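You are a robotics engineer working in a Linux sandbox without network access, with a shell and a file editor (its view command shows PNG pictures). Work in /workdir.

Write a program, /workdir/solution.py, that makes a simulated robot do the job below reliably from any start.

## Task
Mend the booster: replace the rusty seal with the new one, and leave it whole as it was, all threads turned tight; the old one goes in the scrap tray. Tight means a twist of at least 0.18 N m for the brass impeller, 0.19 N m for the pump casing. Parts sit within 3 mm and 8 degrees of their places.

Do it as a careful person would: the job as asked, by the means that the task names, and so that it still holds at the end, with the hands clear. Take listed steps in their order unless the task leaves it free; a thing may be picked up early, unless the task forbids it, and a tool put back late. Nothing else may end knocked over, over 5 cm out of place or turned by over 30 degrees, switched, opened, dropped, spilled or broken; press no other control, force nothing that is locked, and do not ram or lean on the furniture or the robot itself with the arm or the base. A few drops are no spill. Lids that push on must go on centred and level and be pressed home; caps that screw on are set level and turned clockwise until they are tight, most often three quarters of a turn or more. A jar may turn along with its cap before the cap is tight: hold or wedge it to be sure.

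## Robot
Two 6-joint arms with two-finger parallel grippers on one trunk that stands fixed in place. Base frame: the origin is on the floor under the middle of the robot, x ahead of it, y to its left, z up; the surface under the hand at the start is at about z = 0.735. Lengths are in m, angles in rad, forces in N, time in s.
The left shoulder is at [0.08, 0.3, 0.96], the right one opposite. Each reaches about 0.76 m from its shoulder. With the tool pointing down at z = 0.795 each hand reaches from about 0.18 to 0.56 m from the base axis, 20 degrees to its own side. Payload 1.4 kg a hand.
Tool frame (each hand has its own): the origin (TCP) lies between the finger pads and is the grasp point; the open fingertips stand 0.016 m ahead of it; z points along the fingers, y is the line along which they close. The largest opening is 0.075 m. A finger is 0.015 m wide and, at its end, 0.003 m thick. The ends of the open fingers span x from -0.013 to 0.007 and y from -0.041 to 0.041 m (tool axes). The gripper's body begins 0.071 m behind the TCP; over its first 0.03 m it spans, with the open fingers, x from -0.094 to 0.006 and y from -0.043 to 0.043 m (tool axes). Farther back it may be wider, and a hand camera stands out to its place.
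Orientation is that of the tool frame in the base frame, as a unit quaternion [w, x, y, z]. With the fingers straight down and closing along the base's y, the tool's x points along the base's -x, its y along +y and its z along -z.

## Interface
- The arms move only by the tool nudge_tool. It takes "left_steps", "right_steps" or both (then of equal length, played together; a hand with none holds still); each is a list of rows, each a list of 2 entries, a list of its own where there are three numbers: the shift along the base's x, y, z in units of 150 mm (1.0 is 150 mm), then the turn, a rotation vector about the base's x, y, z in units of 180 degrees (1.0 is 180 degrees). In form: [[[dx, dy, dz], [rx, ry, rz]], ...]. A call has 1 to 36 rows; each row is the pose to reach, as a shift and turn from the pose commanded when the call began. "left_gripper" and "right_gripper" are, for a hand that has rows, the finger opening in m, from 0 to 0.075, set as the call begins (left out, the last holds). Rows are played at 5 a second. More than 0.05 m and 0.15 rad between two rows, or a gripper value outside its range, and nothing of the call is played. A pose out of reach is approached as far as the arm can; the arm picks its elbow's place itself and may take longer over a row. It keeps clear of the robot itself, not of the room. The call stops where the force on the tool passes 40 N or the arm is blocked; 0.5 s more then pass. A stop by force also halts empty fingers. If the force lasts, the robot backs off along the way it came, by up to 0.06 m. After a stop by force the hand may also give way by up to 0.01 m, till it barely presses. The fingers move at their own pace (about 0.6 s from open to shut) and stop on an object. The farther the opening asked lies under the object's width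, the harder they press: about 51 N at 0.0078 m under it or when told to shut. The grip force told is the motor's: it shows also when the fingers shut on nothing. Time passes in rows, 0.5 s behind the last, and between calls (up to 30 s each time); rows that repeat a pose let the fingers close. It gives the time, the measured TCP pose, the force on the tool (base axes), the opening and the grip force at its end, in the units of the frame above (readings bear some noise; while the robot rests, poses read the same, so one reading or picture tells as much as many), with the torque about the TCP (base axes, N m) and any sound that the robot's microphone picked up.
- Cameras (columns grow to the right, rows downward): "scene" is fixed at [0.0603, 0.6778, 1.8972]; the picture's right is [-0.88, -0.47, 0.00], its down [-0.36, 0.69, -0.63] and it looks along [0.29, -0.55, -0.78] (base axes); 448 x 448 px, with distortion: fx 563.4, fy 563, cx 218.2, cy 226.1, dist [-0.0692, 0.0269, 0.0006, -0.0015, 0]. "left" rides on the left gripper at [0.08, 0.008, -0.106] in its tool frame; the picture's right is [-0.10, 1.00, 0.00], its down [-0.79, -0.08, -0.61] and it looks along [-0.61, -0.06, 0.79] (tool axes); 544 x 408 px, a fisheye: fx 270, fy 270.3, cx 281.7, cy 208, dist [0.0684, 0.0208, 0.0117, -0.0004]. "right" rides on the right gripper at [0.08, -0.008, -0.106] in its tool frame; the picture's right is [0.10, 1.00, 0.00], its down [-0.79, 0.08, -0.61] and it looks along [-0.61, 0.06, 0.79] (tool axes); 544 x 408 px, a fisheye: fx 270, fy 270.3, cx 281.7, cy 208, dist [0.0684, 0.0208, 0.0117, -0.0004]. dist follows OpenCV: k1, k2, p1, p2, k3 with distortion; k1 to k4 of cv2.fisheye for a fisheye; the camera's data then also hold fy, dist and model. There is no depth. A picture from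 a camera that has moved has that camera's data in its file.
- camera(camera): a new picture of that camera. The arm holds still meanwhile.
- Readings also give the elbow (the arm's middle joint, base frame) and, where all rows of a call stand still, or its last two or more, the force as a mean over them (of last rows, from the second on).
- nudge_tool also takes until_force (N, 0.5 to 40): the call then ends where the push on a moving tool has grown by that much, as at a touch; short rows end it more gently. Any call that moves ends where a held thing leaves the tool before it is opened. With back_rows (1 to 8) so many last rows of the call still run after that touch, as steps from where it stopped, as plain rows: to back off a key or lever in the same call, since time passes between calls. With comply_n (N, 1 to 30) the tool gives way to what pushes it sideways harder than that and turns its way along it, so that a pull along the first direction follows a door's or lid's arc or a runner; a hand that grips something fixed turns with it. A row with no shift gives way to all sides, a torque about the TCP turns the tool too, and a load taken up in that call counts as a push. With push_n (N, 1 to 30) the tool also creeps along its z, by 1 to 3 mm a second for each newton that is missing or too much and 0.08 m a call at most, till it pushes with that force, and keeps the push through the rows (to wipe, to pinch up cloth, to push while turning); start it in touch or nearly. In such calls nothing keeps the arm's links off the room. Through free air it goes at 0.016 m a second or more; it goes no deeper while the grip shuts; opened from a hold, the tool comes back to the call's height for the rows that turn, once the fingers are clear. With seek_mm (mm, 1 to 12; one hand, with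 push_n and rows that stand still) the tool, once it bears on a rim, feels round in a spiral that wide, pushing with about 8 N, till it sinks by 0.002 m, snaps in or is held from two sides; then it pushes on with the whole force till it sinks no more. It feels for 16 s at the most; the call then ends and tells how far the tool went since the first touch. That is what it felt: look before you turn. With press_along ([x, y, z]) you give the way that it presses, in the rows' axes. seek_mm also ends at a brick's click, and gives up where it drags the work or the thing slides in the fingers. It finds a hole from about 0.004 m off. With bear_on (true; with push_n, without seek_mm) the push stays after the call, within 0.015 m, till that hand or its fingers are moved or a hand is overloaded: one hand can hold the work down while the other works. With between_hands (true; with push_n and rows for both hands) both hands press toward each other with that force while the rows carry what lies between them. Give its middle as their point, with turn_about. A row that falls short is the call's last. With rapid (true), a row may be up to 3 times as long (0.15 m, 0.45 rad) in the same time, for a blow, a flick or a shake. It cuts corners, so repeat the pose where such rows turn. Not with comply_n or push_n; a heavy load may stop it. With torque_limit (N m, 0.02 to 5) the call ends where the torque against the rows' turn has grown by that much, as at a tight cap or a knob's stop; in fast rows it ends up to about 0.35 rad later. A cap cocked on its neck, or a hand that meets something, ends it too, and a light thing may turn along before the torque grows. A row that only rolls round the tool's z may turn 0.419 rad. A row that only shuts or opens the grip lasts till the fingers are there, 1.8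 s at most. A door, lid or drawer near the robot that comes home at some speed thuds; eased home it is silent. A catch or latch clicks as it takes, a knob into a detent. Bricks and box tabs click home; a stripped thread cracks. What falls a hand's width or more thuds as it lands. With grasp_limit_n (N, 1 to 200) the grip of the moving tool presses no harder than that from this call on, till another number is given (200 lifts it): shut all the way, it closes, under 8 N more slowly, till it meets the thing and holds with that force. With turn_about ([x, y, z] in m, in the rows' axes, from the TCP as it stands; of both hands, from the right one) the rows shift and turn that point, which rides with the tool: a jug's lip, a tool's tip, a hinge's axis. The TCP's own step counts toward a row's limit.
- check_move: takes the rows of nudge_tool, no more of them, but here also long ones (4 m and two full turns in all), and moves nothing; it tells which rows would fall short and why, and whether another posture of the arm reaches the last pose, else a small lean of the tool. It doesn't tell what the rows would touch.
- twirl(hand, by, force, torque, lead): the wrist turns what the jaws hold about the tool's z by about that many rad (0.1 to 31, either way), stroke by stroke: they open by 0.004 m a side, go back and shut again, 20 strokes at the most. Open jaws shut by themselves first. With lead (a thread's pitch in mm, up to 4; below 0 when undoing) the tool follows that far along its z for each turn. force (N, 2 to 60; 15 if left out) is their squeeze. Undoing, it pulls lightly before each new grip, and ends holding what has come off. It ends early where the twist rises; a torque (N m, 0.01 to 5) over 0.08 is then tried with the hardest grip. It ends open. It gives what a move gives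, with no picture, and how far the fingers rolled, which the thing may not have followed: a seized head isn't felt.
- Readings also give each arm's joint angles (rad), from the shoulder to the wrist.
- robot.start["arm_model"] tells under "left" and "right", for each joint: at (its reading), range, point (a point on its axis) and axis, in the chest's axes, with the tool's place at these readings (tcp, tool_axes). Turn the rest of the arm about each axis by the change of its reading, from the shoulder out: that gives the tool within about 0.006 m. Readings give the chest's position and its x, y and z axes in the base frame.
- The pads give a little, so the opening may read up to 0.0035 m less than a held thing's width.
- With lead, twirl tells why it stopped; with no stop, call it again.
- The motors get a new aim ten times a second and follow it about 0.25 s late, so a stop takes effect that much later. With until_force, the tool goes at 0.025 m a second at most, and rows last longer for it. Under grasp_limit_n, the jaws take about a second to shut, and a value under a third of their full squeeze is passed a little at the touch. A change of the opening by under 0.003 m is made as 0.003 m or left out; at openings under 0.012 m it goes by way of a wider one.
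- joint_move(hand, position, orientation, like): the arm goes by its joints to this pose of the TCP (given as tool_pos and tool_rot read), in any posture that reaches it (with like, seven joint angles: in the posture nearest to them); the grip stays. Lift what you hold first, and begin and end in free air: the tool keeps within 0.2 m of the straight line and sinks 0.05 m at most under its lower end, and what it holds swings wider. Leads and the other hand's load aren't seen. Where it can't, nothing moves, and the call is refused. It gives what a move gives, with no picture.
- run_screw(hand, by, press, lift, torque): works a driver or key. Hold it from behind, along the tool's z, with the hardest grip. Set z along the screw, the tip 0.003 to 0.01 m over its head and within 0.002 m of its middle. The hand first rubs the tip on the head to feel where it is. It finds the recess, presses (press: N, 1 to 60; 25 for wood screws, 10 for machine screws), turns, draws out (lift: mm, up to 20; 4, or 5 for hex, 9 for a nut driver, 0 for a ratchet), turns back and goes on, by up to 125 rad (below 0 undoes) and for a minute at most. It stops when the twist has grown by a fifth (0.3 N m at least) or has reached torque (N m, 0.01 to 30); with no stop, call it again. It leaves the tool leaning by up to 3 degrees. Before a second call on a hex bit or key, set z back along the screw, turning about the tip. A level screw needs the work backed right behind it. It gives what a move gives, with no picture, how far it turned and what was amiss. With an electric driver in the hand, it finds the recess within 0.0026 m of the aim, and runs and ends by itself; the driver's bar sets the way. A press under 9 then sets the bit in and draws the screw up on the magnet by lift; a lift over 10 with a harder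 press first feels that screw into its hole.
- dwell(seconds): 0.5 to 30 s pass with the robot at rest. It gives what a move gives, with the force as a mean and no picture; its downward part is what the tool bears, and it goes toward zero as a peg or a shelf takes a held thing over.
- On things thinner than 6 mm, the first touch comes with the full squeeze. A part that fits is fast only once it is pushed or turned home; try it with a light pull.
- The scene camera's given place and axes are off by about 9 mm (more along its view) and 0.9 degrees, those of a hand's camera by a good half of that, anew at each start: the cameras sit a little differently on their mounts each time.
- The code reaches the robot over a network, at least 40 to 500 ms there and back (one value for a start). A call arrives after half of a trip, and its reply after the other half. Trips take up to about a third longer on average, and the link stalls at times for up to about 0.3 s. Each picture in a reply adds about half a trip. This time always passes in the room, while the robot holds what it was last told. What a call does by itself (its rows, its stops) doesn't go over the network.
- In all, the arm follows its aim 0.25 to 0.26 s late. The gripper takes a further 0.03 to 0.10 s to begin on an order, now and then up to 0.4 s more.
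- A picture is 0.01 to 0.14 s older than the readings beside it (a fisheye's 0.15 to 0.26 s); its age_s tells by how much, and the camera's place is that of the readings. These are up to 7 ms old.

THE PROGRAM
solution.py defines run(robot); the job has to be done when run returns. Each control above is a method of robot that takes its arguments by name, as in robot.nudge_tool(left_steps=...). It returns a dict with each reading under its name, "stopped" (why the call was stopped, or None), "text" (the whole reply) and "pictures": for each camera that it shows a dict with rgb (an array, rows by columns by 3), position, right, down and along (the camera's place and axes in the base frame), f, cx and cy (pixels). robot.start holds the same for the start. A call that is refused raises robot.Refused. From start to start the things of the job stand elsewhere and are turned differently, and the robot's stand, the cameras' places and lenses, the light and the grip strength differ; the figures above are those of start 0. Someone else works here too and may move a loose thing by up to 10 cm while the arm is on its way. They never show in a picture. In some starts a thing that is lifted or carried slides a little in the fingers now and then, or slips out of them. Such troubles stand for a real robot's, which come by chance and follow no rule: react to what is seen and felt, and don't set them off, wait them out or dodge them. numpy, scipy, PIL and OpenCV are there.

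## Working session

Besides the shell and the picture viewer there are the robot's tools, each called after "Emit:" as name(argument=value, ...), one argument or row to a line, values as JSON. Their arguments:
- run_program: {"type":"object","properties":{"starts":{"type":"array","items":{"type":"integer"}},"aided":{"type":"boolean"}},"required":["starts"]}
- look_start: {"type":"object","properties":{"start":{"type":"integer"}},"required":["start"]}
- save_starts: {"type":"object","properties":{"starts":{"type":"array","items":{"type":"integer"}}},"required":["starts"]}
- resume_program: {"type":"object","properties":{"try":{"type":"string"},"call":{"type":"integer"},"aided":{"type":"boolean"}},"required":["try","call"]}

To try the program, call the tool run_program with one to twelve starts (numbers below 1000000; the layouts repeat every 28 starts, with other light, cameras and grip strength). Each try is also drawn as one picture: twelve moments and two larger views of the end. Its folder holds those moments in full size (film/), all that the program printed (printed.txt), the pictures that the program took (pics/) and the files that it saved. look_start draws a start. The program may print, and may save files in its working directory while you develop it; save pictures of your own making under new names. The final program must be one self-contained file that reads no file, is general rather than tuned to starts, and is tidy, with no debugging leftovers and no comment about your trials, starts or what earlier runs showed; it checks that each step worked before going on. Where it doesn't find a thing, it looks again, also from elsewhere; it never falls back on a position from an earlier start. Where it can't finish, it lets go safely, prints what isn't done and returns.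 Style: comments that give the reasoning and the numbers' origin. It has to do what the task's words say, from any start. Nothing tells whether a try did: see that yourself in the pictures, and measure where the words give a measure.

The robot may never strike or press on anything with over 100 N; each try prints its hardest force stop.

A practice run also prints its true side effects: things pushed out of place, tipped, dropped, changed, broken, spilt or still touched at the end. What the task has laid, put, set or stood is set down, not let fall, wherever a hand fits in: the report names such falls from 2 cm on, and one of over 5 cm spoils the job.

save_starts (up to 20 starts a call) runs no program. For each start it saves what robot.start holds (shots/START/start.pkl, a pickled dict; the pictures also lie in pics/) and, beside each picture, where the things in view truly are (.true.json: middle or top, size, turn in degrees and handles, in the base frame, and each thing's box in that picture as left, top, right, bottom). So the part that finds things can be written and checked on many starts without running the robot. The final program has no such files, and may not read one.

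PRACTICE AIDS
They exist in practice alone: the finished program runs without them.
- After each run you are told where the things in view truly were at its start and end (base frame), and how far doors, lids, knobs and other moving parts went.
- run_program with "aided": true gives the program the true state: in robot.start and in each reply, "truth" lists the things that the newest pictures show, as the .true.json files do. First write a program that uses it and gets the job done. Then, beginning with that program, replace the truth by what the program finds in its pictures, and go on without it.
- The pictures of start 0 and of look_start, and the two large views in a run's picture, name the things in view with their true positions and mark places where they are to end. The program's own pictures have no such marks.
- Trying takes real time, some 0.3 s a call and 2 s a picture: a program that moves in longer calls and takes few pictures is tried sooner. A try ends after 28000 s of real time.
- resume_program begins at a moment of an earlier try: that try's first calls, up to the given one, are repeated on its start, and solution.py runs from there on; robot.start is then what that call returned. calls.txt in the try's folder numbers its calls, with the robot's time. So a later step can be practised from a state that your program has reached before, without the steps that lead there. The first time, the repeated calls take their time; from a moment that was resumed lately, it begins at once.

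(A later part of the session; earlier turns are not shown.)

View /tmp/m_scene0.png

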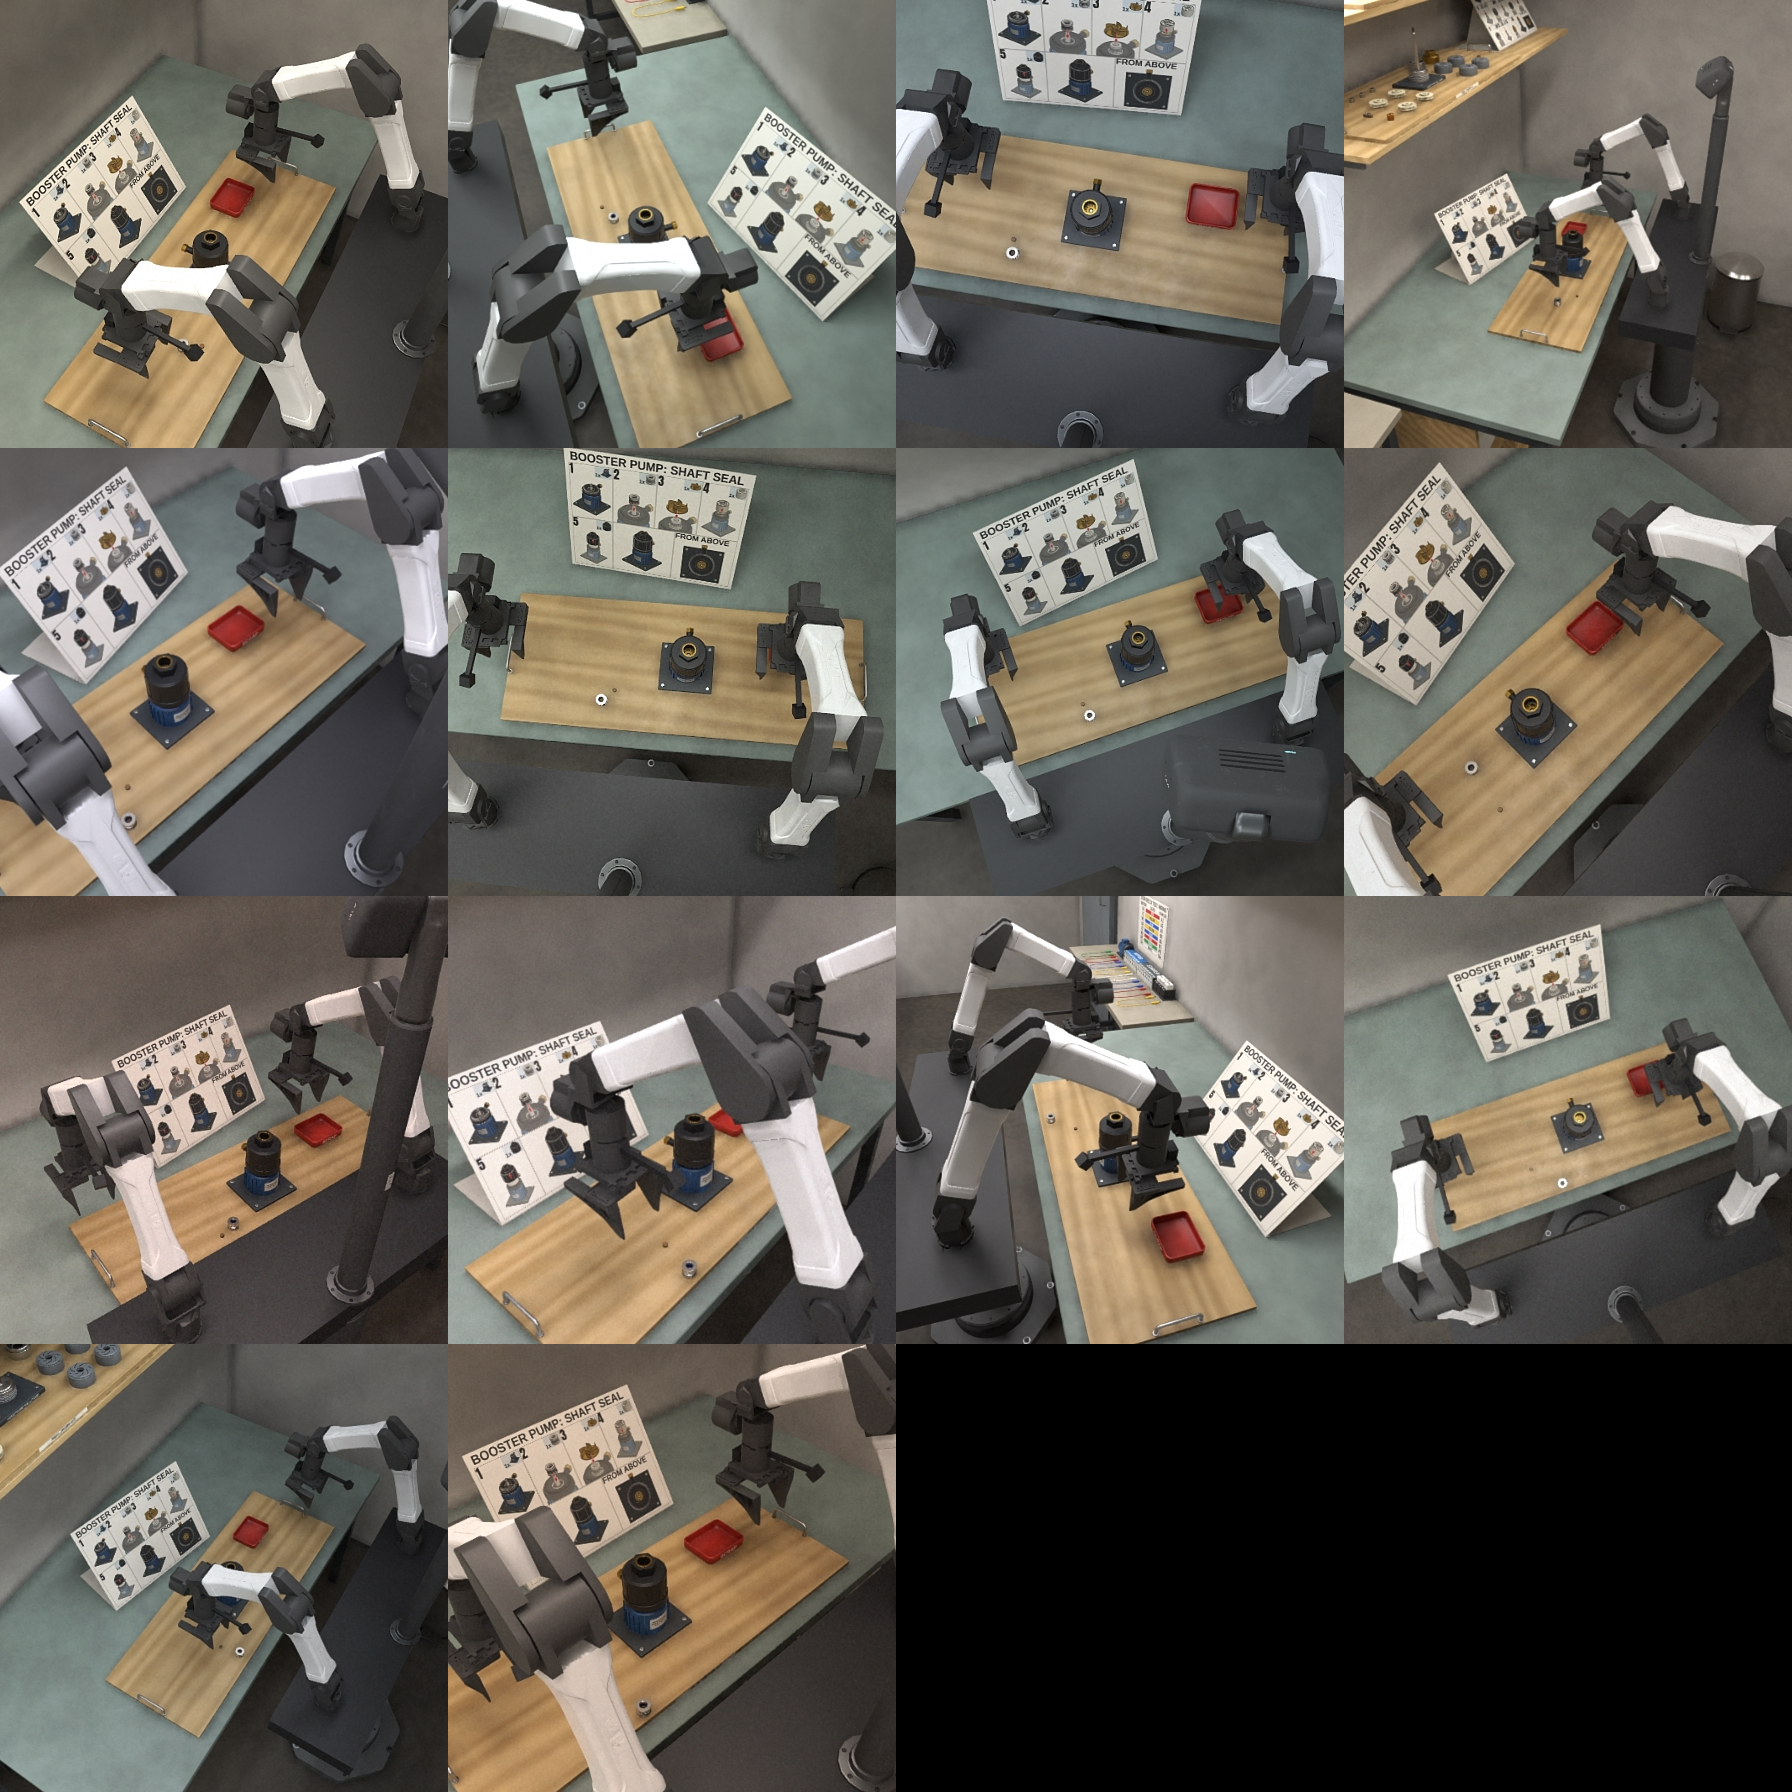

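```bash
mkdir -p /workdir/dev && cd /workdir && cat > dev/base0.py <<'EOF'
import numpy as np, json, time
from scipy.spatial.transform import Rotation as Rot
import cv2
DOWN = np.array([[-1.,0,0],[0,1,0],[0,0,-1]])
def rz(a): return Rot.from_rotvec([0,0,a]).as_matrix()
def ry(a): return Rot.from_rotvec([0,a,0]).as_matrix()
def rx(a): return Rot.from_rotvec([a,0,0]).as_matrix()
class Arm:
    def __init__(s, robot, side):
        s.r=robot; s.side=side; s.last=robot.start
    @property
    def p(s): return np.array(s.last[s.side+'_tool_pos'])
    @property
    def R(s):
        q=s.last[s.side+'_tool_rot']; return Rot.from_quat([q[1],q[2],q[3],q[0]]).as_matrix()
    def rows(s, rows, grip=None, **kw):
        a={s.side+'_steps':[[ (np.array(d)/0.15).tolist(), (np.array(r)/np.pi).tolist()] for d,r in rows]}
        if grip is not None: a[s.side+'_gripper']=grip
        s.last=s.r.nudge_tool(**a,**kw)
        return s.last
    def by(s, d, rv=(0,0,0), step=0.03, rstep=0.12, hold=1, **kw):
        d=np.array(d,float); rv=np.array(rv,float)
        n=max(1,int(np.ceil(max(np.linalg.norm(d)/step,np.linalg.norm(rv)/rstep))))
        n=min(n,36-hold)
        return s.rows([(d*k/n,rv*k/n) for k in range(1,n+1)]+[(d,rv)]*hold,**kw)
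    def to(s,p,R=None,**kw):
        rv=(0,0,0) if R is None else Rot.from_matrix(R@s.R.T).as_rotvec()
        return s.by(np.array(p)-s.p,rv,**kw)
    def show(s,tag=''):
        L=s.last;k=s.side
        print(tag,'t',L['t'],'p',s.p,'rv',np.degrees(Rot.from_matrix(s.R@DOWN.T).as_rotvec()).round(1),'F',L[k+'_force'],'T',L[k+'_ft_torque'],'w',L[k+'_width'],L[k+'_finger_force'],'q',L[k+'_joint angles'],L['stopped'])
EOF
cat dev/base0.py > solution.py; cat >> solution.py <<'EOF'
def run(robot):
    L=Arm(robot,'left'); R=Arm(robot,'right')
    print(robot.start.keys())
    print(json.dumps(robot.start['truth']))
    L.to([0.4,0.3,1.0],DOWN); L.show()
    print(L.last['text']); print(L.last.keys(), L.last['pictures'].keys())
    L.to([0.58,0.05,0.96],rz(-0.2)@ry(-0.5)@DOWN); L.show()
    r=robot.camera(camera='left'); print(r['text'], r.keys())
    L.to([0.60,-0.06,0.95],rz(-0.2)@ry(-0.5)@DOWN); L.show()
    robot.camera(camera='left')
    L.to([0.45,0.05,1.0],DOWN); L.show()
    L.to([0.43,0.0,0.97],DOWN); L.show()
    r=robot.camera(camera='left')
    print(json.dumps(r['truth']))
    L.to([0.40,0.15,0.97],DOWN); L.show()
    L.to([0.40,0.193,0.80],DOWN); L.show()
    robot.camera(camera='left')
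EOF
```

```text
(no output)
```

Emit:
run_program(
  starts=[0],
  aided=true,
)

```text
start 0: the program ran to its end; ended at 12 s after 11 calls; force stops 0; side effects: none; picture: runs/003_start0/film.png
truly, at the start (base frame, m): new seal middle [0.398, 0.193, 0.757], turned 146.0 degrees; pump casing middle [0.432, 0.0, 0.876], turned -90.0 degrees; scrap tray top [0.502, -0.255, 0.751], turned -90.0 degrees; scrap tray middle [0.502, -0.255, 0.759], turned -90.0 degrees; booster pump body middle [0.439, 0.0, 0.808], turned -90.0 degrees; seal repair kit board middle [0.432, 0.0, 0.757], turned -90.0 degrees; seal repair leaflet middle [0.744, -0.038, 0.868], turned -91.0 degrees
truly, at the end (base frame, m): new seal middle [0.398, 0.193, 0.757], turned 146.0 degrees; pump casing middle [0.432, 0.0, 0.876], turned -90.0 degrees; scrap tray top [0.502, -0.255, 0.751], turned -90.0 degrees; scrap tray middle [0.502, -0.255, 0.759], turned -90.0 degrees; booster pump body middle [0.439, 0.0, 0.808], turned -90.0 degrees; seal repair kit board middle [0.432, 0.0, 0.757], turned -90.0 degrees; seal repair leaflet middle [0.744, -0.038, 0.868], turned -91.0 degrees
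', 'left_ft_torque', 'left_width', 'left_finger_force', 'left_joint angles', 'left_elbow', 'right_tool_pos', 'right_tool_rot', 'right_force', 'right_ft_torque', 'right_width', 'right_finger_force', 'right_joint angles', 'right_elbow', "left joints allow a turn about the tool's z of", 'chest position', 'chest axes', 'truth', 'pictures']) dict_keys([])
 t 4.4 p [0.5428 0.0978 0.9538] rv [ -1.6 -21.   -9. ] F [0.6, 0.4, -1.2] T [0.02, 0.05, -0.04] w 0.075 0.1 q [0.405, 1.084, 0.0, 0.274, 1.429, 1.658, 0.23] None
taken dict_keys(['stopped', 'text', 'taken', 'truth', 'pictures'])
 t 5.4 p [0.5497 0.0918 0.9769] rv [ -3.  -25.3  -8.8] F [-0.9, 0.9, 1.6] T [-0.03, -0.02, -0.02] w 0.075 0.0 q [0.412, 1.031, 0.0, 0.293, 1.382, 1.662, 0.234] None
 t 6.3 p [0.5407 0.0946 0.948 ] rv [ -1.3 -20.2  -9.1] F [2.9, -0.9, -1.1] T [0.02, 0.03, 0.01] w 0.075 0.0 q [0.414, 1.096, 0.0, 0.272, 1.433, 1.663, 0.236] None
 t 7.1 p [0.5382 0.0871 0.9712] rv [ -2.5 -22.8  -8.1] F [-1.3, 0.6, 0.1] T [-0.05, -0.04, -0.06] w 0.075 0.0 q [0.428, 1.049, 0.0, 0.272, 1.431, 1.665, 0.265] None
[{"name": "new seal", "centre": [0.398, 0.193, 0.757], "size": [0.026, 0.026, 0.02], "yaw": 146.0, "tilt": 0, "foot_top_z": [0.747, 0.767]}, {"name": "white diffuser", "centre": [0.432, 0.0, 0.863], "size": [0.061, 0.061, 0.048], "yaw": -90.0, "tilt": 0, "foot_top_z": [0.839, 0.887]}, {"name": "pump casing", "centre": [0.432, 0.0, 0.876], "size": [0.08, 0.08, 0.072], "yaw": -90.0, "tilt": 0, "foot_top_z": [0.84, 0.912]}, {"name": "scrap tray", "top": [0.502, -0.255, 0.751], "size": [0.104, 0.084], "yaw": -90.0}, {"name": "scrap tray", "centre": [0.502, -0.255, 0.759], "size": [0.11, 0.09, 0.024], "yaw": -90.0, "tilt": 0, "foot_top_z": [0.747, 0.771]}, {"name": "booster pump body", "centre": [0.439, 0.0, 0.808], "size":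 [0.13, 0.134, 0.123], "yaw": -90.0, "tilt": 0, "foot_top_z": [0.747, 0.87]}, {"name": "seal repair kit board", "centre": [0.432, 0.0, 0.757], "size": [0.88, 0.33, 0.045], "yaw": -90.0, "tilt": 0, "foot_top_z": [0.735, 0.78]}, {"name": "seal repair leaflet", "centre": [0.744, -0.038, 0.868], "size": [0.42, 0.193, 0.265], "yaw": -91.0, "tilt": 0, "foot_top_z": [0.735, 1.0]}]
 t 9.3 p [0.3919 0.1508 0.957 ] rv [ 1.   2.7 -0.5] F [-2.4, 0.8, -2.3] T [0.01, -0.04, -0.04] w 0.075 0.0 q [0.379, 0.581, 0.0, 1.175, 1.436, 1.571, 0.37] None
 t 11.3 p [0.4062 0.1907 0.8108] rv [-0.7 -1.9  0.2] F [2.0, -0.4, -0.4] T [0.01, 0.04, 0.0] w 0.075 0.0 q [0.272, 0.63, 0.0, 1.682, 0.794, 1.567, 0.276] None
```

```bash
cd /workdir; ls -R runs/003_start0 | head -40; cat runs/003_start0/calls.txt | cut -c1-400; sed -n 1,40p runs/003_start0/printed.txt | cut -c1-600
```

```text
runs/003_start0:
calls.txt
film
film.png
pics
printed.txt
solution.py

runs/003_start0/film:
00_0s.png
01_0s.png
02_5s.png
03_5s.png
04_5s.png
05_5s.png
06_11s.png
07_11s.png
08_11s.png
09_11s.png
10_12s.png
11_12s.png

runs/003_start0/pics:
000_left.json
000_left.png
000_right.json
000_right.png
000_scene.json
000_scene.png
003_left.json
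003_left.png
006_left.json
006_left.png
009_left.json
009_left.png
013_left.json
013_left.png
1 1.6 s nudge_tool
2 4.4 s nudge_tool
3 4.5 s camera
4 5.4 s nudge_tool
5 5.5 s camera
6 6.3 s nudge_tool
7 7.1 s nudge_tool
8 7.2 s camera
9 9.3 s nudge_tool
10 11.3 s nudge_tool
11 11.4 s camera
dict_keys(['stopped', 'text', 't', 'left_tool_pos', 'left_tool_rot', 'left_force', 'left_ft_torque', 'left_width', 'left_finger_force', 'left_joint angles', 'left_elbow', 'right_tool_pos', 'right_tool_rot', 'right_force', 'right_ft_torque', 'right_width', 'right_finger_force', 'right_joint angles', 'right_elbow', 'chest position', 'chest axes', 'truth', 'pictures', 'arm_model'])
[{"name": "new seal", "centre": [0.398, 0.193, 0.757], "size": [0.026, 0.026, 0.02], "yaw": 146.0, "tilt": 0, "foot_top_z": [0.747, 0.767]}, {"name": "pump casing", "centre": [0.432, 0.0, 0.876], "size": [0.08, 0.08, 0.072], "yaw": -90.0, "tilt": 0, "foot_top_z": [0.84, 0.912]}, {"name": "scrap tray", "top": [0.502, -0.255, 0.751], "size": [0.104, 0.084], "yaw": -90.0}, {"name": "scrap tray", "centre": [0.502, -0.255, 0.759], "size": [0.11, 0.09, 0.024], "yaw": -90.0, "tilt": 0, "foot_top_z": [0.747, 0.771]}, {"name": "booster pump body", "centre": [0.439, 0.0, 0.808], "size": [0.13, 0.134, 0.
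 t 1.6 p [0.4002 0.2986 0.9996] rv [-0.1 -0.3 -0.3] F [0.9, -0.2, 0.1] T [0.01, 0.0, -0.03] w 0.075 0.0 q [0.003, 0.447, 0.0, 1.196, 1.492, 1.569, -0.003] None
t: 1.6
left_tool_pos: [0.4002, 0.2986, 0.9996]
left_tool_rot: [0.003, 0.003, 1.0, -0.001]
left_force: [0.9, -0.2, 0.1]
left_ft_torque: [0.01, 0.0, -0.03]
left_width: 0.075
left_finger_force: 0.0
left_joint angles: [0.003, 0.447, 0.0, 1.196, 1.492, 1.569, -0.003]
left_elbow: [0.194, 0.299, 1.1981]
right_tool_pos: [0.3966, -0.3001, 0.8836]
right_tool_rot: [-0.001, -0.004, 1.0, -0.003]
right_force: [0.0, -1.0, -0.5]
right_ft_torque: [-0.01, 0.03, -0.01]
right_width: 0.075
right_finger_force: 0.2
right_joint angles: [0.003, 0.468, 0.0, 1.632, 1.044, 1.578, -0.003]
right_elbow: [0.1988, -0.2991, 1.196]
left joints allow a turn about the tool's z of: [2.094, -2.094]
chest position: [0.0, 0.0, 0.9599]
chest axes: [[1.0, 0.0, 0.0], [0.0, 1.0, 0.0], [0.0, 0.0, 1.0]]
dict_keys(['stopped', 'text', 't', 'left_tool_pos', 'left_tool_rot', 'left_force', 'left_ft_torque', 'left_width', 'left_finger_force', 'left_joint angles', 'left_elbow', 'right_tool_pos', 'right_tool_rot', 'right_force', 'right_ft_torque', 'right_width', 'right_finger_force', 'right_joint angles', 'right_elbow', "left joints allow a turn about the tool's z of", 'chest position', 'chest axes', 'truth', 'pictures']) dict_keys([])
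 t 4.4 p [0.5428 0.0978 0.9538] rv [ -1.6 -21.   -9. ] F [0.6, 0.4, -1.2] T [0.02, 0.05, -0.04] w 0.075 0.1 q [0.405, 1.084, 0.0, 0.274, 1.429, 1.658, 0.23] None
taken dict_keys(['stopped', 'text', 'taken', 'truth', 'pictures'])
 t 5.4 p [0.5497 0.0918 0.9769] rv [ -3.  -25.3  -8.8] F [-0.9, 0.9, 1.6] T [-0.03, -0.02, -0.02] w 0.075 0.0 q [0.412, 1.031, 0.0, 0.293, 1.382, 1.662, 0.234] None
 t 6.3 p [0.5407 0.0946 0.948 ] rv [ -1.3 -20.2  -9.1] F [2.9, -0.9, -1.1] T [0.02, 0.03, 0.01] w 0.075 0.0 q [0.414, 1.096, 0.0, 0.272, 1.433, 1.663, 0.236] None
 t 7.1 p [0.5382 0.0871 0.9712] rv [ -2.5 -22.8  -8.1] F [-1.3, 0.6, 0.1] T [-0.05, -0.04, -0.06] w 0.075 0.0 q [0.428, 1.049, 0.0, 0.272, 1.431, 1.665, 0.265] None
[{"name": "new seal", "centre": [0.398, 0.193, 0.757], "size": [0.026, 0.026, 0.02], "yaw": 146.0, "tilt": 0, "foot_top_z": [0.747, 0.767]}, {"name": "white diffuser", "centre": [0.432, 0.0, 0.863], "size": [0.061, 0.061, 0.048], "yaw": -90.0, "tilt": 0, "foot_top_z": [0.839, 0.887]}, {"name": "pump casing", "centre": [0.432, 0.0, 0.876], "size": [0.08, 0.08, 0.072], "yaw": -90.0, "tilt": 0, "foot_top_z": [0.84, 0.912]}, {"name": "scrap tray", "top": [0.502, -0.255, 0.751], "size": [0.104, 0.084], "yaw": -90.0}, {"name": "scrap tray", "centre": [0.502, -0.255, 0.759], "size": [0.11, 0.09, 0.02
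 t 9.3 p [0.3919 0.1508 0.957 ] rv [ 1.   2.7 -0.5] F [-2.4, 0.8, -2.3] T [0.01, -0.04, -0.04] w 0.075 0.0 q [0.379, 0.581, 0.0, 1.175, 1.436, 1.571, 0.37] None
 t 11.3 p [0.4062 0.1907 0.8108] rv [-0.7 -1.9  0.2] F [2.0, -0.4, -0.4] T [0.01, 0.04, 0.0] w 0.075 0.0 q [0.272, 0.63, 0.0, 1.682, 0.794, 1.567, 0.276] None
```

```bash
cd /workdir; cat > dev/undist.py <<'EOF'
import sys,json,cv2,numpy as np
def load(f):
    im=cv2.imread(f); c=json.load(open(f[:-4]+'.json')); return im,c
def proj(c,P):
    R=np.array([c['right'],c['down'],c['along']]); X=(np.asarray(P,float)-np.array(c['position']))@R.T
    r=np.hypot(X[...,0],X[...,1]); th=np.arctan2(r,X[...,2]); k=c['dist']
    td=th*(1+k[0]*th**2+k[1]*th**4+k[2]*th**6+k[3]*th**8)
    s=td/np.maximum(r,1e-9)
    return np.stack([c['f']*X[...,0]*s+c['cx'],c['fy']*X[...,1]*s+c['cy']],-1)
def view(im,c,target,fov,n=900,up=(0,0,1)):
    p=np.array(c['position']); z=np.array(target)-p; z/=np.linalg.norm(z); x=np.cross(z,up); x/=np.linalg.norm(x); y=np.cross(z,x)
    u=np.linspace(-1,1,n)*np.tan(np.radians(fov/2)); U,V=np.meshgrid(u,u)
    P=p+z+U[...,None]*x+V[...,None]*y; m=proj(c,P).astype(np.float32)
    return cv2.remap(im,m[...,0],m[...,1],cv2.INTER_LANCZOS4)
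EOF
python3 -c "
import sys; sys.path.insert(0,'dev')
from undist import *
im,c=load('runs/003_start0/pics/006_left.png')
cv2.imwrite('/tmp/a.png',view(im,c,[0.72,-0.02,0.87],80,1100))
a=[cv2.imread(f'runs/003_start0/pics/{k}_left.png') for k in ['003','013']]
cv2.imwrite('/tmp/b.png',np.hstack(a))
"
```

```text
(no output)
```

View /tmp/a.png

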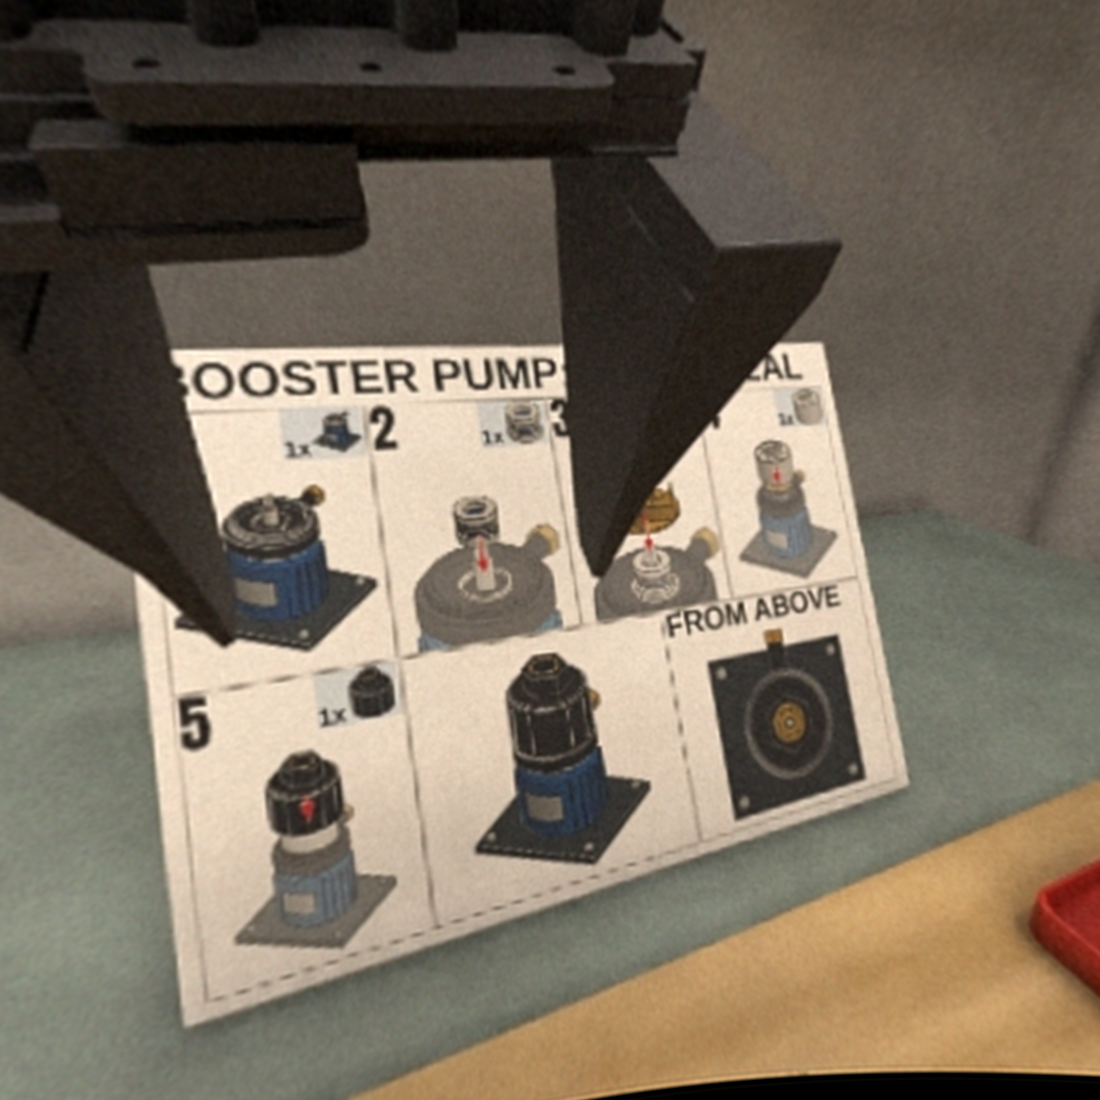

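View /tmp/b.png

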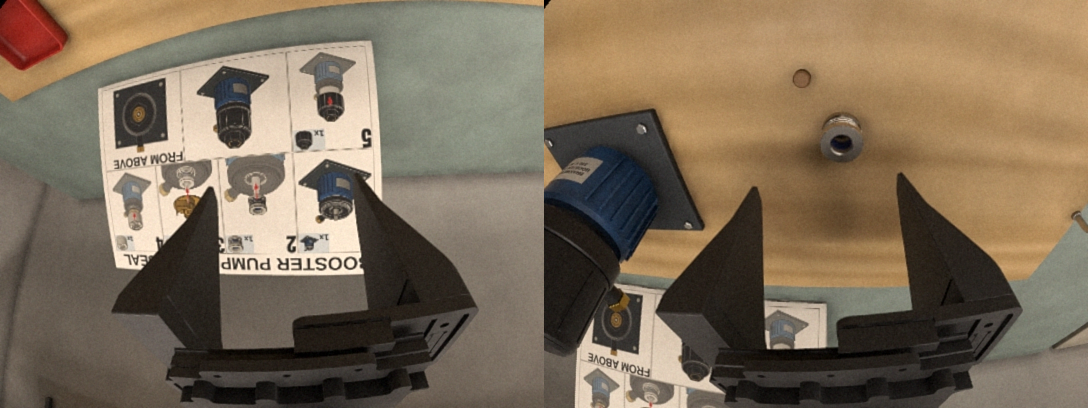

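```bash
cd /workdir; cat > dev/kin.py <<'EOF'
import numpy as np
from scipy.spatial.transform import Rotation as Rot
class Kin:
    def __init__(s,m,chest=(0,0,0.9599)):
        k=[0,1,3,4,5,6]
        s.at=np.array(m['at'])[k]; s.rng=np.array(m['range'])[k]
        s.pt=np.array(m['point'])[k]+chest; a=np.array(m['axis'])[k]; s.ax=a/np.linalg.norm(a,axis=1)[:,None]
        s.tcp=np.array(m['tcp'])+chest; s.R0=Rot.from_matrix(np.array(m['tool_axes']).T).as_matrix()
    def fk(s,q,jac=False):
        R=np.eye(3); t=np.zeros(3); A=[];P=[]
        E=Rot.from_rotvec(s.ax*(np.asarray(q)-s.at)[:,None]).as_matrix()
        for i in range(6):
            A.append(R@s.ax[i]); P.append(R@s.pt[i]+t)
            t=t+R@(s.pt[i]-E[i]@s.pt[i]); R=R@E[i]
        p=R@s.tcp+t; R=R@s.R0
        if not jac: return p,R
        A=np.array(A);P=np.array(P)
        return p,R,np.vstack([np.cross(A,p-P).T,A.T]),P
    def ik(s,p,R,q=None):
        q=(s.at if q is None else q).copy()
        for _ in range(60):
            a,B,J,_=s.fk(q,True)
            e=np.r_[p-a,Rot.from_matrix(R@B.T).as_rotvec()]
            if np.linalg.norm(e)<1e-5: break
            dq=np.linalg.solve(J.T@J+1e-4*np.eye(6),J.T@e)
            q=np.clip(q+dq*min(1,0.4/np.abs(dq).max()),s.rng[:,0],s.rng[:,1])
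        return q,np.linalg.norm(e)
EOF
python3 -c "
import sys,pickle; sys.path.insert(0,'dev')
from kin import *; from base0 import *
s=pickle.load(open('shots/0/start.pkl','rb'))
K=Kin(s['arm_model']['left'])
print(K.fk([0.405, 1.084, 0.274, 1.429, 1.658, 0.23])[0], K.fk([0.272, 0.63, 1.682, 0.794, 1.567, 0.276])[0])
for r in [0.34,0.38,0.41,0.45,0.478,0.49]:
  for z in [0.865,0.90,0.97]:
    for tilt in [0,15,25]:
      o=''
      for yaw in range(-130,131,10):
        q,e=K.ik(np.array([0.06+r,0.3,z]),rz(np.radians(yaw))@ry(-np.radians(tilt))@DOWN)
        o+= '.' if e>1e-3 else ('#' if q[2]>0.5 and abs(q[3])<1.48 else '+')
      print(r,z,'%2d'%tilt,o)
"
```

```text
[0.54282699 0.09794033 0.95331323] [0.40625238 0.19036353 0.8104915 ]
0.34 0.865  0 .#########################.
0.34 0.865 15 ..#######################..
0.34 0.865 25 ..#######################..
0.34 0.9  0 .#########################.
0.34 0.9 15 ..#######################..
0.34 0.9 25 ..#######################..
0.34 0.97  0 .#########################.
0.34 0.97 15 ..#######################..
0.34 0.97 25 ...#####################...
0.38 0.865  0 .#########################.
0.38 0.865 15 ..#######################..
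0.38 0.865 25 ..#######################..
0.38 0.9  0 .#########################.
0.38 0.9 15 ..#######################..
0.38 0.9 25 ..#######################..
0.38 0.97  0 .#########################.
0.38 0.97 15 ..+#####################+..
0.38 0.97 25 ...+###################+...
0.41 0.865  0 .#########################.
0.41 0.865 15 ..#######################..
0.41 0.865 25 ..#######################..
0.41 0.9  0 .#########################.
0.41 0.9 15 ..#######################..
0.41 0.9 25 ..#######################..
0.41 0.97  0 .#####+++.........+++#####.
0.41 0.97 15 ...+###################+...
0.41 0.97 25 ....+#################+....
0.45 0.865  0 .#########################.
0.45 0.865 15 ..#######################..
0.45 0.865 25 ..#######################..
0.45 0.9  0 .##########+++++##########.
0.45 0.9 15 ..#######################..
0.45 0.9 25 ...#####################...
0.45 0.97  0 .++.....................++.
0.45 0.97 15 ......+#############+......
0.45 0.97 25 .....+###############+.....
0.478 0.865  0 .########+.......+########.
0.478 0.865 15 ..#######################..
0.478 0.865 25 ...#####################...
0.478 0.9  0 .#####+.............+#####.
0.478 0.9 15 ...+###################+...
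0.478 0.9 25 ....###################....
0.478 0.97  0 ...........................
0.478 0.97 15 .........+#######+.........
0.478 0.97 25 ......+#############+......
0.49 0.865  0 .######+...........+######.
0.49 0.865 15 ..#######################..
0.49 0.865 25 ...+###################+...
0.49 0.9  0 .###+.................+###.
0.49 0.9 15 ....+#################+....
0.49 0.9 25 .....#################.....
0.49 0.97  0 ...........................
0.49 0.97 15 ...........................
0.49 0.97 25 .......#############.......
```

```bash
cd /workdir; cat >> dev/base0.py <<'EOF'
    def go(s,p,R,**kw):
        "command tracked"
        if not hasattr(s,'cp'): s.cp=s.p; s.cR=s.R
        r=s.by(np.array(p)-s.cp,Rot.from_matrix(R@s.cR.T).as_rotvec(),**kw)
        s.cp=np.array(p,float); s.cR=R
        if r['stopped']: print('STOP',r['stopped'])
        ex=[l for l in r['text'].split('\n') if not l.startswith(('left','right','chest','t:'))]
        if ex: print('EXTRA',ex)
        return r
    def err(s,tag=''):
        print(tag,'t',s.last['t'],'err mm',((s.p-s.cp)*1000).round(1),'deg',np.degrees(Rot.from_matrix(s.R@s.cR.T).as_rotvec()).round(2),'F',s.last[s.side+'_force'],'T',s.last[s.side+'_ft_torque'],'q',s.last[s.side+'_joint angles'])
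def tool(yaw,tilt): return rz(np.radians(yaw))@ry(-np.radians(tilt))@DOWN
def truth(r,names=('seal','casing','impeller','diffuser','body')):
    for t in r['truth']:
        if 'centre' in t and any(n in t['name'] for n in names) and 'repair' not in t['name']: print('   ',t['name'],t['centre'],t['yaw'],t['tilt'],t['size'])
EOF
cat dev/base0.py > solution.py; cat >> solution.py <<'EOF'
def run(robot):
    L=Arm(robot,'left'); R=Arm(robot,'right')
    C=np.array([0.432,0,0])
    L.go([0.4,0.3,0.97],tool(0,10)); L.err()
    for yaw,tilt,d,z in [(-39,25,0.06,0.96),(-39,25,0.0,0.96),(-39,25,0.0,0.935),(-90,25,0.0,0.935),(10,25,0,0.935),(-39,25,0.0,0.935),(-39,25,0.10,0.935),(-39,45,0.09,0.87)]:
        u=rz(np.radians(yaw))@[1,0,0]
        L.go(C-u*d+[0,0,z],tool(yaw,tilt)); L.err(str((yaw,tilt,d,z)))
        robot.camera(camera='left')
    L.go([0.36,0.1,0.95],tool(-39,25)); L.err()
    p0=L.cp.copy()
    for ax in range(3):
        for k in [1,2,3,2,1,0,-1,-2,-3,-2,-1,0]:
            p=p0.copy(); p[ax]+=k*0.002
            L.go(p,L.cR); L.err('ax%d %d'%(ax,k))
    print(robot.check_move(left_steps=[[[1,-1,0],[0,0,0]],[[2,-1,0],[0,0,0]]]))
    L.go([0.6,0.1,0.98],tool(-39,25)); L.err()
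    print(L.last['text'])
    L.go([0.6,0.1,0.98],tool(-39,25)); L.err()
    L.go([0.55,0.1,0.98],tool(-39,25)); L.err()
EOF
```

```text
(no output)
```

Emit:
run_program(
  starts=[0],
  aided=true,
)

```text
start 0: the program ran to its end; ended at 62 s after 58 calls; force stops 0; side effects: none; picture: runs/004_start0/film.png
truly, at the start (base frame, m): new seal middle [0.398, 0.193, 0.757], turned 146.0 degrees; pump casing middle [0.432, 0.0, 0.876], turned -90.0 degrees; scrap tray top [0.502, -0.255, 0.751], turned -90.0 degrees; scrap tray middle [0.502, -0.255, 0.759], turned -90.0 degrees; booster pump body middle [0.439, 0.0, 0.808], turned -90.0 degrees; seal repair kit board middle [0.432, 0.0, 0.757], turned -90.0 degrees; seal repair leaflet middle [0.744, -0.038, 0.868], turned -91.0 degrees
truly, at the end (base frame, m): new seal middle [0.398, 0.193, 0.757], turned 146.0 degrees; pump casing middle [0.432, 0.0, 0.876], turned -90.0 degrees; scrap tray top [0.502, -0.255, 0.751], turned -90.0 degrees; scrap tray middle [0.502, -0.255, 0.759], turned -90.0 degrees; booster pump body middle [0.439, 0.0, 0.808], turned -90.0 degrees; seal repair kit board middle [0.432, 0.0, 0.757], turned -90.0 degrees; seal repair leaflet middle [0.744, -0.038, 0.868], turned -91.0 degrees
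 short': "row 1, 2 (row 1: the arm can't take that pose from this posture; short by 0.025 m and 0.0 rad; no clear posture reaches the last pose from here)", 'truth': [{'name': 'new seal', 'centre': [0.398, 0.193, 0.757], 'size': [0.026, 0.026, 0.02], 'yaw': 146.0, 'tilt': 0, 'foot_top_z': [0.747, 0.767]}, {'name': 'pump casing', 'centre': [0.432, 0.0, 0.876], 'size': [0.08, 0.08, 0.072], 'yaw': -90.0, 'tilt': 0, 'foot_top_z': [0.84, 0.912]}, {'name': 'scrap tray', 'top': [0.502, -0.255, 0.751], 'size': [0.104, 0.084], 'yaw': -90.0}, {'name': 'scrap tray', 'centre': [0.502, -0.255, 0.759], 'size': [0.11, 0.09, 0.024], 'yaw': -90.0, 'tilt': 0, 'foot_top_z': [0.747, 0.771]}, {'name': 'booster pump body', 'centre': [0.439, 0.0, 0.808], 'size': [0.13, 0.134, 0.123], 'yaw': -90.0, 'tilt': 0, 'foot_top_z': [0.747, 0.87]}, {'name': 'seal repair kit board', 'centre': [0.432, 0.0, 0.757], 'size': [0.88, 0.33, 0.045], 'yaw': -90.0, 'tilt': 0, 'foot_top_z': [0.735, 0.78]}, {'name': 'seal repair leaflet', 'centre': [0.744, -0.038, 0.868], 'size': [0.42, 0.193, 0.265], 'yaw': -91.0, 'tilt': 0, 'foot_top_z': [0.735, 1.0]}], 'pictures': {}}
 t 59.3 err mm [-51.7   0.1 -12. ] deg [0.51 1.23 0.38] F [1.1, -0.4, -0.2] T [0.05, 0.03, 0.01] q [0.372, 1.045, 0.0, 0.297, 1.403, 1.443, -0.278]
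t: 59.3
left_tool_pos: [0.5483, 0.1001, 0.968]
left_tool_rot: [0.193, 0.323, 0.924, -0.071]
left_force: [1.1, -0.4, -0.2]
left_ft_torque: [0.05, 0.03, 0.01]
left_width: 0.075
left_finger_force: 0.0
left_joint angles: [0.372, 1.045, 0.0, 0.297, 1.403, 1.443, -0.278]
left_elbow: [0.292, 0.21, 1.0919]
left hand out of reach, approached as far as the arm can: row 8 (row 8: the arm can't take that pose from this posture; short by 0.022 m and 0.0 rad)
right_tool_pos: [0.3965, -0.3001, 0.8836]
right_tool_rot: [-0.001, -0.003, 1.0, -0.003]
right_force: [0.1, 0.1, -0.8]
right_ft_torque: [0.0, 0.0, 0.01]
right_width: 0.075
right_finger_force: 0.1
right_joint angles: [0.003, 0.468, 0.0, 1.632, 1.044, 1.576, -0.003]
right_elbow: [0.1989, -0.299, 1.1961]
left joints allow a turn about the tool's z of: [0.175, 0.0]
chest position: [0.0, 0.0, 0.9599]
chest axes: [[1.0, 0.0, 0.0], [0.0, 1.0, 0.0], [0.0, 0.0, 1.0]]
 t 60.3 err mm [-52.7   0.6 -20.8] deg [0.9  2.33 0.37] F [0.9, -1.5, -0.7] T [0.05, 0.05, 0.03] q [0.372, 1.068, 0.0, 0.286, 1.412, 1.445, -0.278]
 t 61.5 err mm [-44.    0.   -1.7] deg [-0.93 -1.65  0.04] F [-2.0, 0.9, 0.3] T [0.0, -0.02, 0.01] q [0.403, 0.611, 0.0, 1.052, 1.021, 1.452, -0.25]
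```

```bash
cd /workdir; d=$(ls -d runs/* | tail -1); cut -c1-330 $d/printed.txt | sed 's/ q \[.*//' ; ls $d/pics | grep png; python3 -c "
import cv2,glob,numpy as np
f=sorted(glob.glob('$d/pics/*left.png'))[1:]
a=[cv2.imread(x) for x in f]; a+= [a[0]*0]*(9-len(a))
cv2.imwrite('/tmp/a.png',np.vstack([np.hstack(a[i:i+3]) for i in (0,3,6)]))"
```

```text
 t 1.4 err mm [ 0.3 -0.9 -3.9] deg [-0.09  0.13 -0.24] F [-0.1, -0.4, -1.1] T [0.02, -0.03, 0.0]
(-39, 25, 0.06, 0.96) t 4.0 err mm [-2.8  1.6 -0.7] deg [-0.16  0.34  0.31] F [-1.4, 1.2, -1.6] T [0.01, 0.02, 0.02]
(-39, 25, 0.0, 0.96) t 5.4 err mm [-2.7  0.4  0.1] deg [-0.31  0.01  0.4 ] F [-1.6, 1.6, 0.4] T [0.0, 0.01, 0.0]
(-39, 25, 0.0, 0.935) t 6.5 err mm [-0.2 -1.8  3.5] deg [-0.61 -0.26  0.24] F [1.3, -0.6, 1.2] T [-0.01, 0.0, 0.03]
(-90, 25, 0.0, 0.935) t 9.1 err mm [-1.2 -0.1  0.5] deg [ 0.25 -0.25 -0.03] F [-2.6, 1.0, -0.7] T [0.01, -0.03, 0.0]
(10, 25, 0, 0.935) t 13.1 err mm [1.  0.5 1. ] deg [-0.27 -0.31 -0.19] F [-1.1, 1.3, -1.4] T [-0.02, 0.01, 0.0]
(-39, 25, 0.0, 0.935) t 15.6 err mm [-1.2 -0.3 -2.5] deg [0.66 0.17 0.26] F [2.9, -2.4, -0.1] T [0.01, 0.02, 0.05]
(-39, 25, 0.1, 0.935) t 17.4 err mm [ 0.5  0.1 -1.5] deg [0.3  0.15 0.16] F [1.4, -0.5, 0.7] T [-0.02, 0.01, -0.02]
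(-39, 45, 0.09, 0.87) t 18.9 err mm [ 0.7 -1.3  0.1] deg [-0.29  0.08  0.05] F [0.3, -1.0, 1.6] T [0.04, 0.05, -0.01]
 t 20.7 err mm [-2.2  0.6 -1.4] deg [-0.11 -0.18  0.35] F [-1.5, 0.5, -0.8] T [-0.03, -0.01, 0.02]
ax0 1 t 21.7 err mm [-1.1  0.2 -0.2] deg [-0.17 -0.27  0.47] F [-1.1, -0.2, 0.2] T [0.01, 0.0, 0.03]
ax0 2 t 22.7 err mm [-1.  -0.3 -0.2] deg [-0.17 -0.27  0.47] F [-1.4, 0.2, -0.5] T [-0.01, -0.03, 0.04]
ax0 3 t 23.7 err mm [-1.2 -0.2 -0.1] deg [-0.17 -0.27  0.47] F [-0.3, -0.7, -0.6] T [-0.01, 0.02, 0.06]
ax0 2 t 24.7 err mm [ 0.7 -0.3 -0.1] deg [-0.15 -0.28  0.36] F [-0.1, -1.2, -0.2] T [-0.03, -0.02, 0.0]
ax0 1 t 25.8 err mm [ 1.9 -0.8 -0.3] deg [-0.15 -0.28  0.36] F [1.4, -1.4, 0.0] T [-0.02, -0.04, 0.01]
ax0 0 t 26.8 err mm [ 1.4  0.5 -0.9] deg [-0.09 -0.19  0.25] F [0.9, -0.9, 0.7] T [-0.01, -0.01, 0.0]
ax0 -1 t 27.8 err mm [2.5 0.1 0. ] deg [-0.31 -0.13  0.16] F [1.1, 0.0, 0.2] T [-0.01, -0.02, 0.02]
ax0 -2 t 28.8 err mm [ 1.7  0.  -0.5] deg [-0.16 -0.07  0.18] F [1.4, 0.2, 0.4] T [0.0, -0.01, -0.02]
ax0 -3 t 29.8 err mm [ 1.4  0.5 -1. ] deg [-0.22  0.1   0.18] F [1.9, 0.4, 0.4] T [0.0, 0.02, -0.07]
ax0 -2 t 30.8 err mm [-0.4  0.7 -1. ] deg [-0.22  0.1   0.18] F [-0.1, 0.9, -0.6] T [-0.04, 0.0, 0.0]
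ax0 -1 t 31.8 err mm [-0.7  0.   0. ] deg [-0.3  -0.11  0.2 ] F [-1.5, 1.2, 0.2] T [0.0, 0.0, 0.04]
ax0 0 t 32.8 err mm [-1.2  0.2 -0.1] deg [-0.21 -0.14  0.33] F [-0.7, 0.1, -0.7] T [0.02, -0.01, 0.0]
ax1 1 t 33.8 err mm [-0.3 -0.8 -0.2] deg [-0.21 -0.14  0.33] F [0.0, -0.1, -0.1] T [0.01, -0.03, 0.04]
ax1 2 t 34.8 err mm [ 0.8 -0.8 -0.4] deg [-0.15 -0.28  0.36] F [0.1, -0.2, 0.7] T [-0.01, -0.02, 0.02]
ax1 3 t 35.8 err mm [ 1.1 -0.9 -0.8] deg [-0.13 -0.17  0.46] F [1.3, -1.1, 0.6] T [0.0, -0.03, 0.02]
ax1 2 t 36.9 err mm [ 0.4  0.1 -0.6] deg [-0.11 -0.18  0.35] F [-0.6, 0.4, -0.1] T [-0.02, -0.07, 0.02]
ax1 1 t 37.9 err mm [ 0.1  1.6 -0.5] deg [-0.19 -0.15  0.22] F [0.7, 0.9, 0.2] T [0.03, 0.04, -0.03]
ax1 0 t 38.9 err mm [1.  1.7 0.4] deg [-0.34 -0.24  0.17] F [-0.6, 0.6, -0.7] T [-0.01, -0.03, -0.02]
ax1 -1 t 39.9 err mm [-0.3  1.7 -0.7] deg [-0.2   0.09  0.08] F [-0.8, -1.0, -0.8] T [-0.04, 0.0, 0.0]
ax1 -2 t 40.9 err mm [0.  1.7 0.4] deg [-0.31 -0.13  0.16] F [-1.0, 1.0, -0.3] T [-0.02, 0.0, -0.03]
ax1 -3 t 41.9 err mm [0.4 1.3 0.5] deg [-0.31 -0.13  0.16] F [-0.1, 1.9, 0.1] T [0.0, -0.03, -0.01]
ax1 -2 t 42.9 err mm [ 0.6 -0.3  0.4] deg [-0.31 -0.13  0.16] F [2.0, -0.7, 0.7] T [0.01, -0.02, -0.01]
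ax1 -1 t 43.9 err mm [ 0.7 -0.8 -0.2] deg [-0.26 -0.01  0.19] F [1.0, -1.3, 0.6] T [0.0, 0.02, -0.02]
ax1 0 t 44.9 err mm [ 0.5 -1.2 -0.9] deg [-0.15 -0.04  0.22] F [0.4, -0.3, 0.4] T [-0.03, -0.01, 0.01]
ax2 1 t 45.9 err mm [-0.4 -0.4 -2.3] deg [-0.08  0.17  0.2 ] F [0.5, -0.2, -0.3] T [0.0, 0.0, 0.01]
ax2 2 t 46.9 err mm [-0.7 -0.4 -3.3] deg [-0.08  0.17  0.2 ] F [-0.4, 0.1, -0.9] T [-0.01, 0.01, 0.01]
ax2 3 t 47.9 err mm [-0.4 -0.4 -3.5] deg [-0.08  0.17  0.2 ] F [-1.0, 1.3, -1.8] T [-0.06, -0.02, 0.01]
ax2 2 t 48.9 err mm [-0.2 -0.5 -1.6] deg [-0.08  0.17  0.2 ] F [0.3, -1.3, -0.5] T [0.0, 0.01, 0.05]
ax2 1 t 49.9 err mm [-0.3 -0.4 -0.9] deg [-0.01  0.03  0.23] F [0.2, -0.3, 0.7] T [-0.02, 0.02, 0.02]
ax2 0 t 51.0 err mm [ 0.1 -0.6  0.5] deg [-0.15 -0.04  0.22] F [1.2, -0.3, 0.5] T [0.01, 0.01, 0.03]
ax2 -1 t 52.0 err mm [ 0.1  0.3 -0.2] deg [-0.12  0.06  0.21] F [-2.7, 1.7, -1.4] T [-0.03, 0.0, 0.05]
ax2 -2 t 53.0 err mm [-0.2 -0.2  1.7] deg [-0.15 -0.04  0.22] F [-0.9, 0.0, 0.4] T [0.03, 0.02, 0.02]
ax2 -3 t 54.0 err mm [-0.3 -0.5  1.8] deg [-0.16 -0.07  0.18] F [-0.2, -1.0, 1.1] T [0.03, 0.0, 0.03]
ax2 -2 t 55.0 err mm [-0.2 -0.2 -0.2] deg [-0.15 -0.04  0.22] F [-0.8, 0.3, -0.4] T [0.04, 0.01, 0.02]
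ax2 -1 t 56.0 err mm [-0.4  0.1 -1.5] deg [-0.09  0.05  0.1 ] F [-0.9, 0.8, 0.4] T [-0.01, -0.01, 0.0]
ax2 0 t 57.0 err mm [-0.1  0.4 -1.5] deg [-0.09  0.05  0.1 ] F [-0.2, 0.2, 0.0] T [-0.02, -0.04, -0.01]
{'stopped': None, 'text': "left hand would fall short: row 1, 2 (row 1: the arm can't take that pose from this posture; short by 0.025 m and 0.0 rad; no clear posture reaches the last pose from here)", 'left hand would fall short': "row 1, 2 (row 1: the arm can't take that pose from this posture; short by 0.025 m and 0.0 rad; no
 t 59.3 err mm [-51.7   0.1 -12. ] deg [0.51 1.23 0.38] F [1.1, -0.4, -0.2] T [0.05, 0.03, 0.01]
t: 59.3
left_tool_pos: [0.5483, 0.1001, 0.968]
left_tool_rot: [0.193, 0.323, 0.924, -0.071]
left_force: [1.1, -0.4, -0.2]
left_ft_torque: [0.05, 0.03, 0.01]
left_width: 0.075
left_finger_force: 0.0
left_joint angles: [0.372, 1.045, 0.0, 0.297, 1.403, 1.443, -0.278]
left_elbow: [0.292, 0.21, 1.0919]
left hand out of reach, approached as far as the arm can: row 8 (row 8: the arm can't take that pose from this posture; short by 0.022 m and 0.0 rad)
right_tool_pos: [0.3965, -0.3001, 0.8836]
right_tool_rot: [-0.001, -0.003, 1.0, -0.003]
right_force: [0.1, 0.1, -0.8]
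right_ft_torque: [0.0, 0.0, 0.01]
right_width: 0.075
right_finger_force: 0.1
right_joint angles: [0.003, 0.468, 0.0, 1.632, 1.044, 1.576, -0.003]
right_elbow: [0.1989, -0.299, 1.1961]
left joints allow a turn about the tool's z of: [0.175, 0.0]
chest position: [0.0, 0.0, 0.9599]
chest axes: [[1.0, 0.0, 0.0], [0.0, 1.0, 0.0], [0.0, 0.0, 1.0]]
 t 60.3 err mm [-52.7   0.6 -20.8] deg [0.9  2.33 0.37] F [0.9, -1.5, -0.7] T [0.05, 0.05, 0.03]
 t 61.5 err mm [-44.    0.   -1.7] deg [-0.93 -1.65  0.04] F [-2.0, 0.9, 0.3] T [0.0, -0.02, 0.01]
000_left.png
000_right.png
000_scene.png
003_left.png
006_left.png
008_left.png
010_left.png
013_left.png
015_left.png
017_left.png
020_left.png
```

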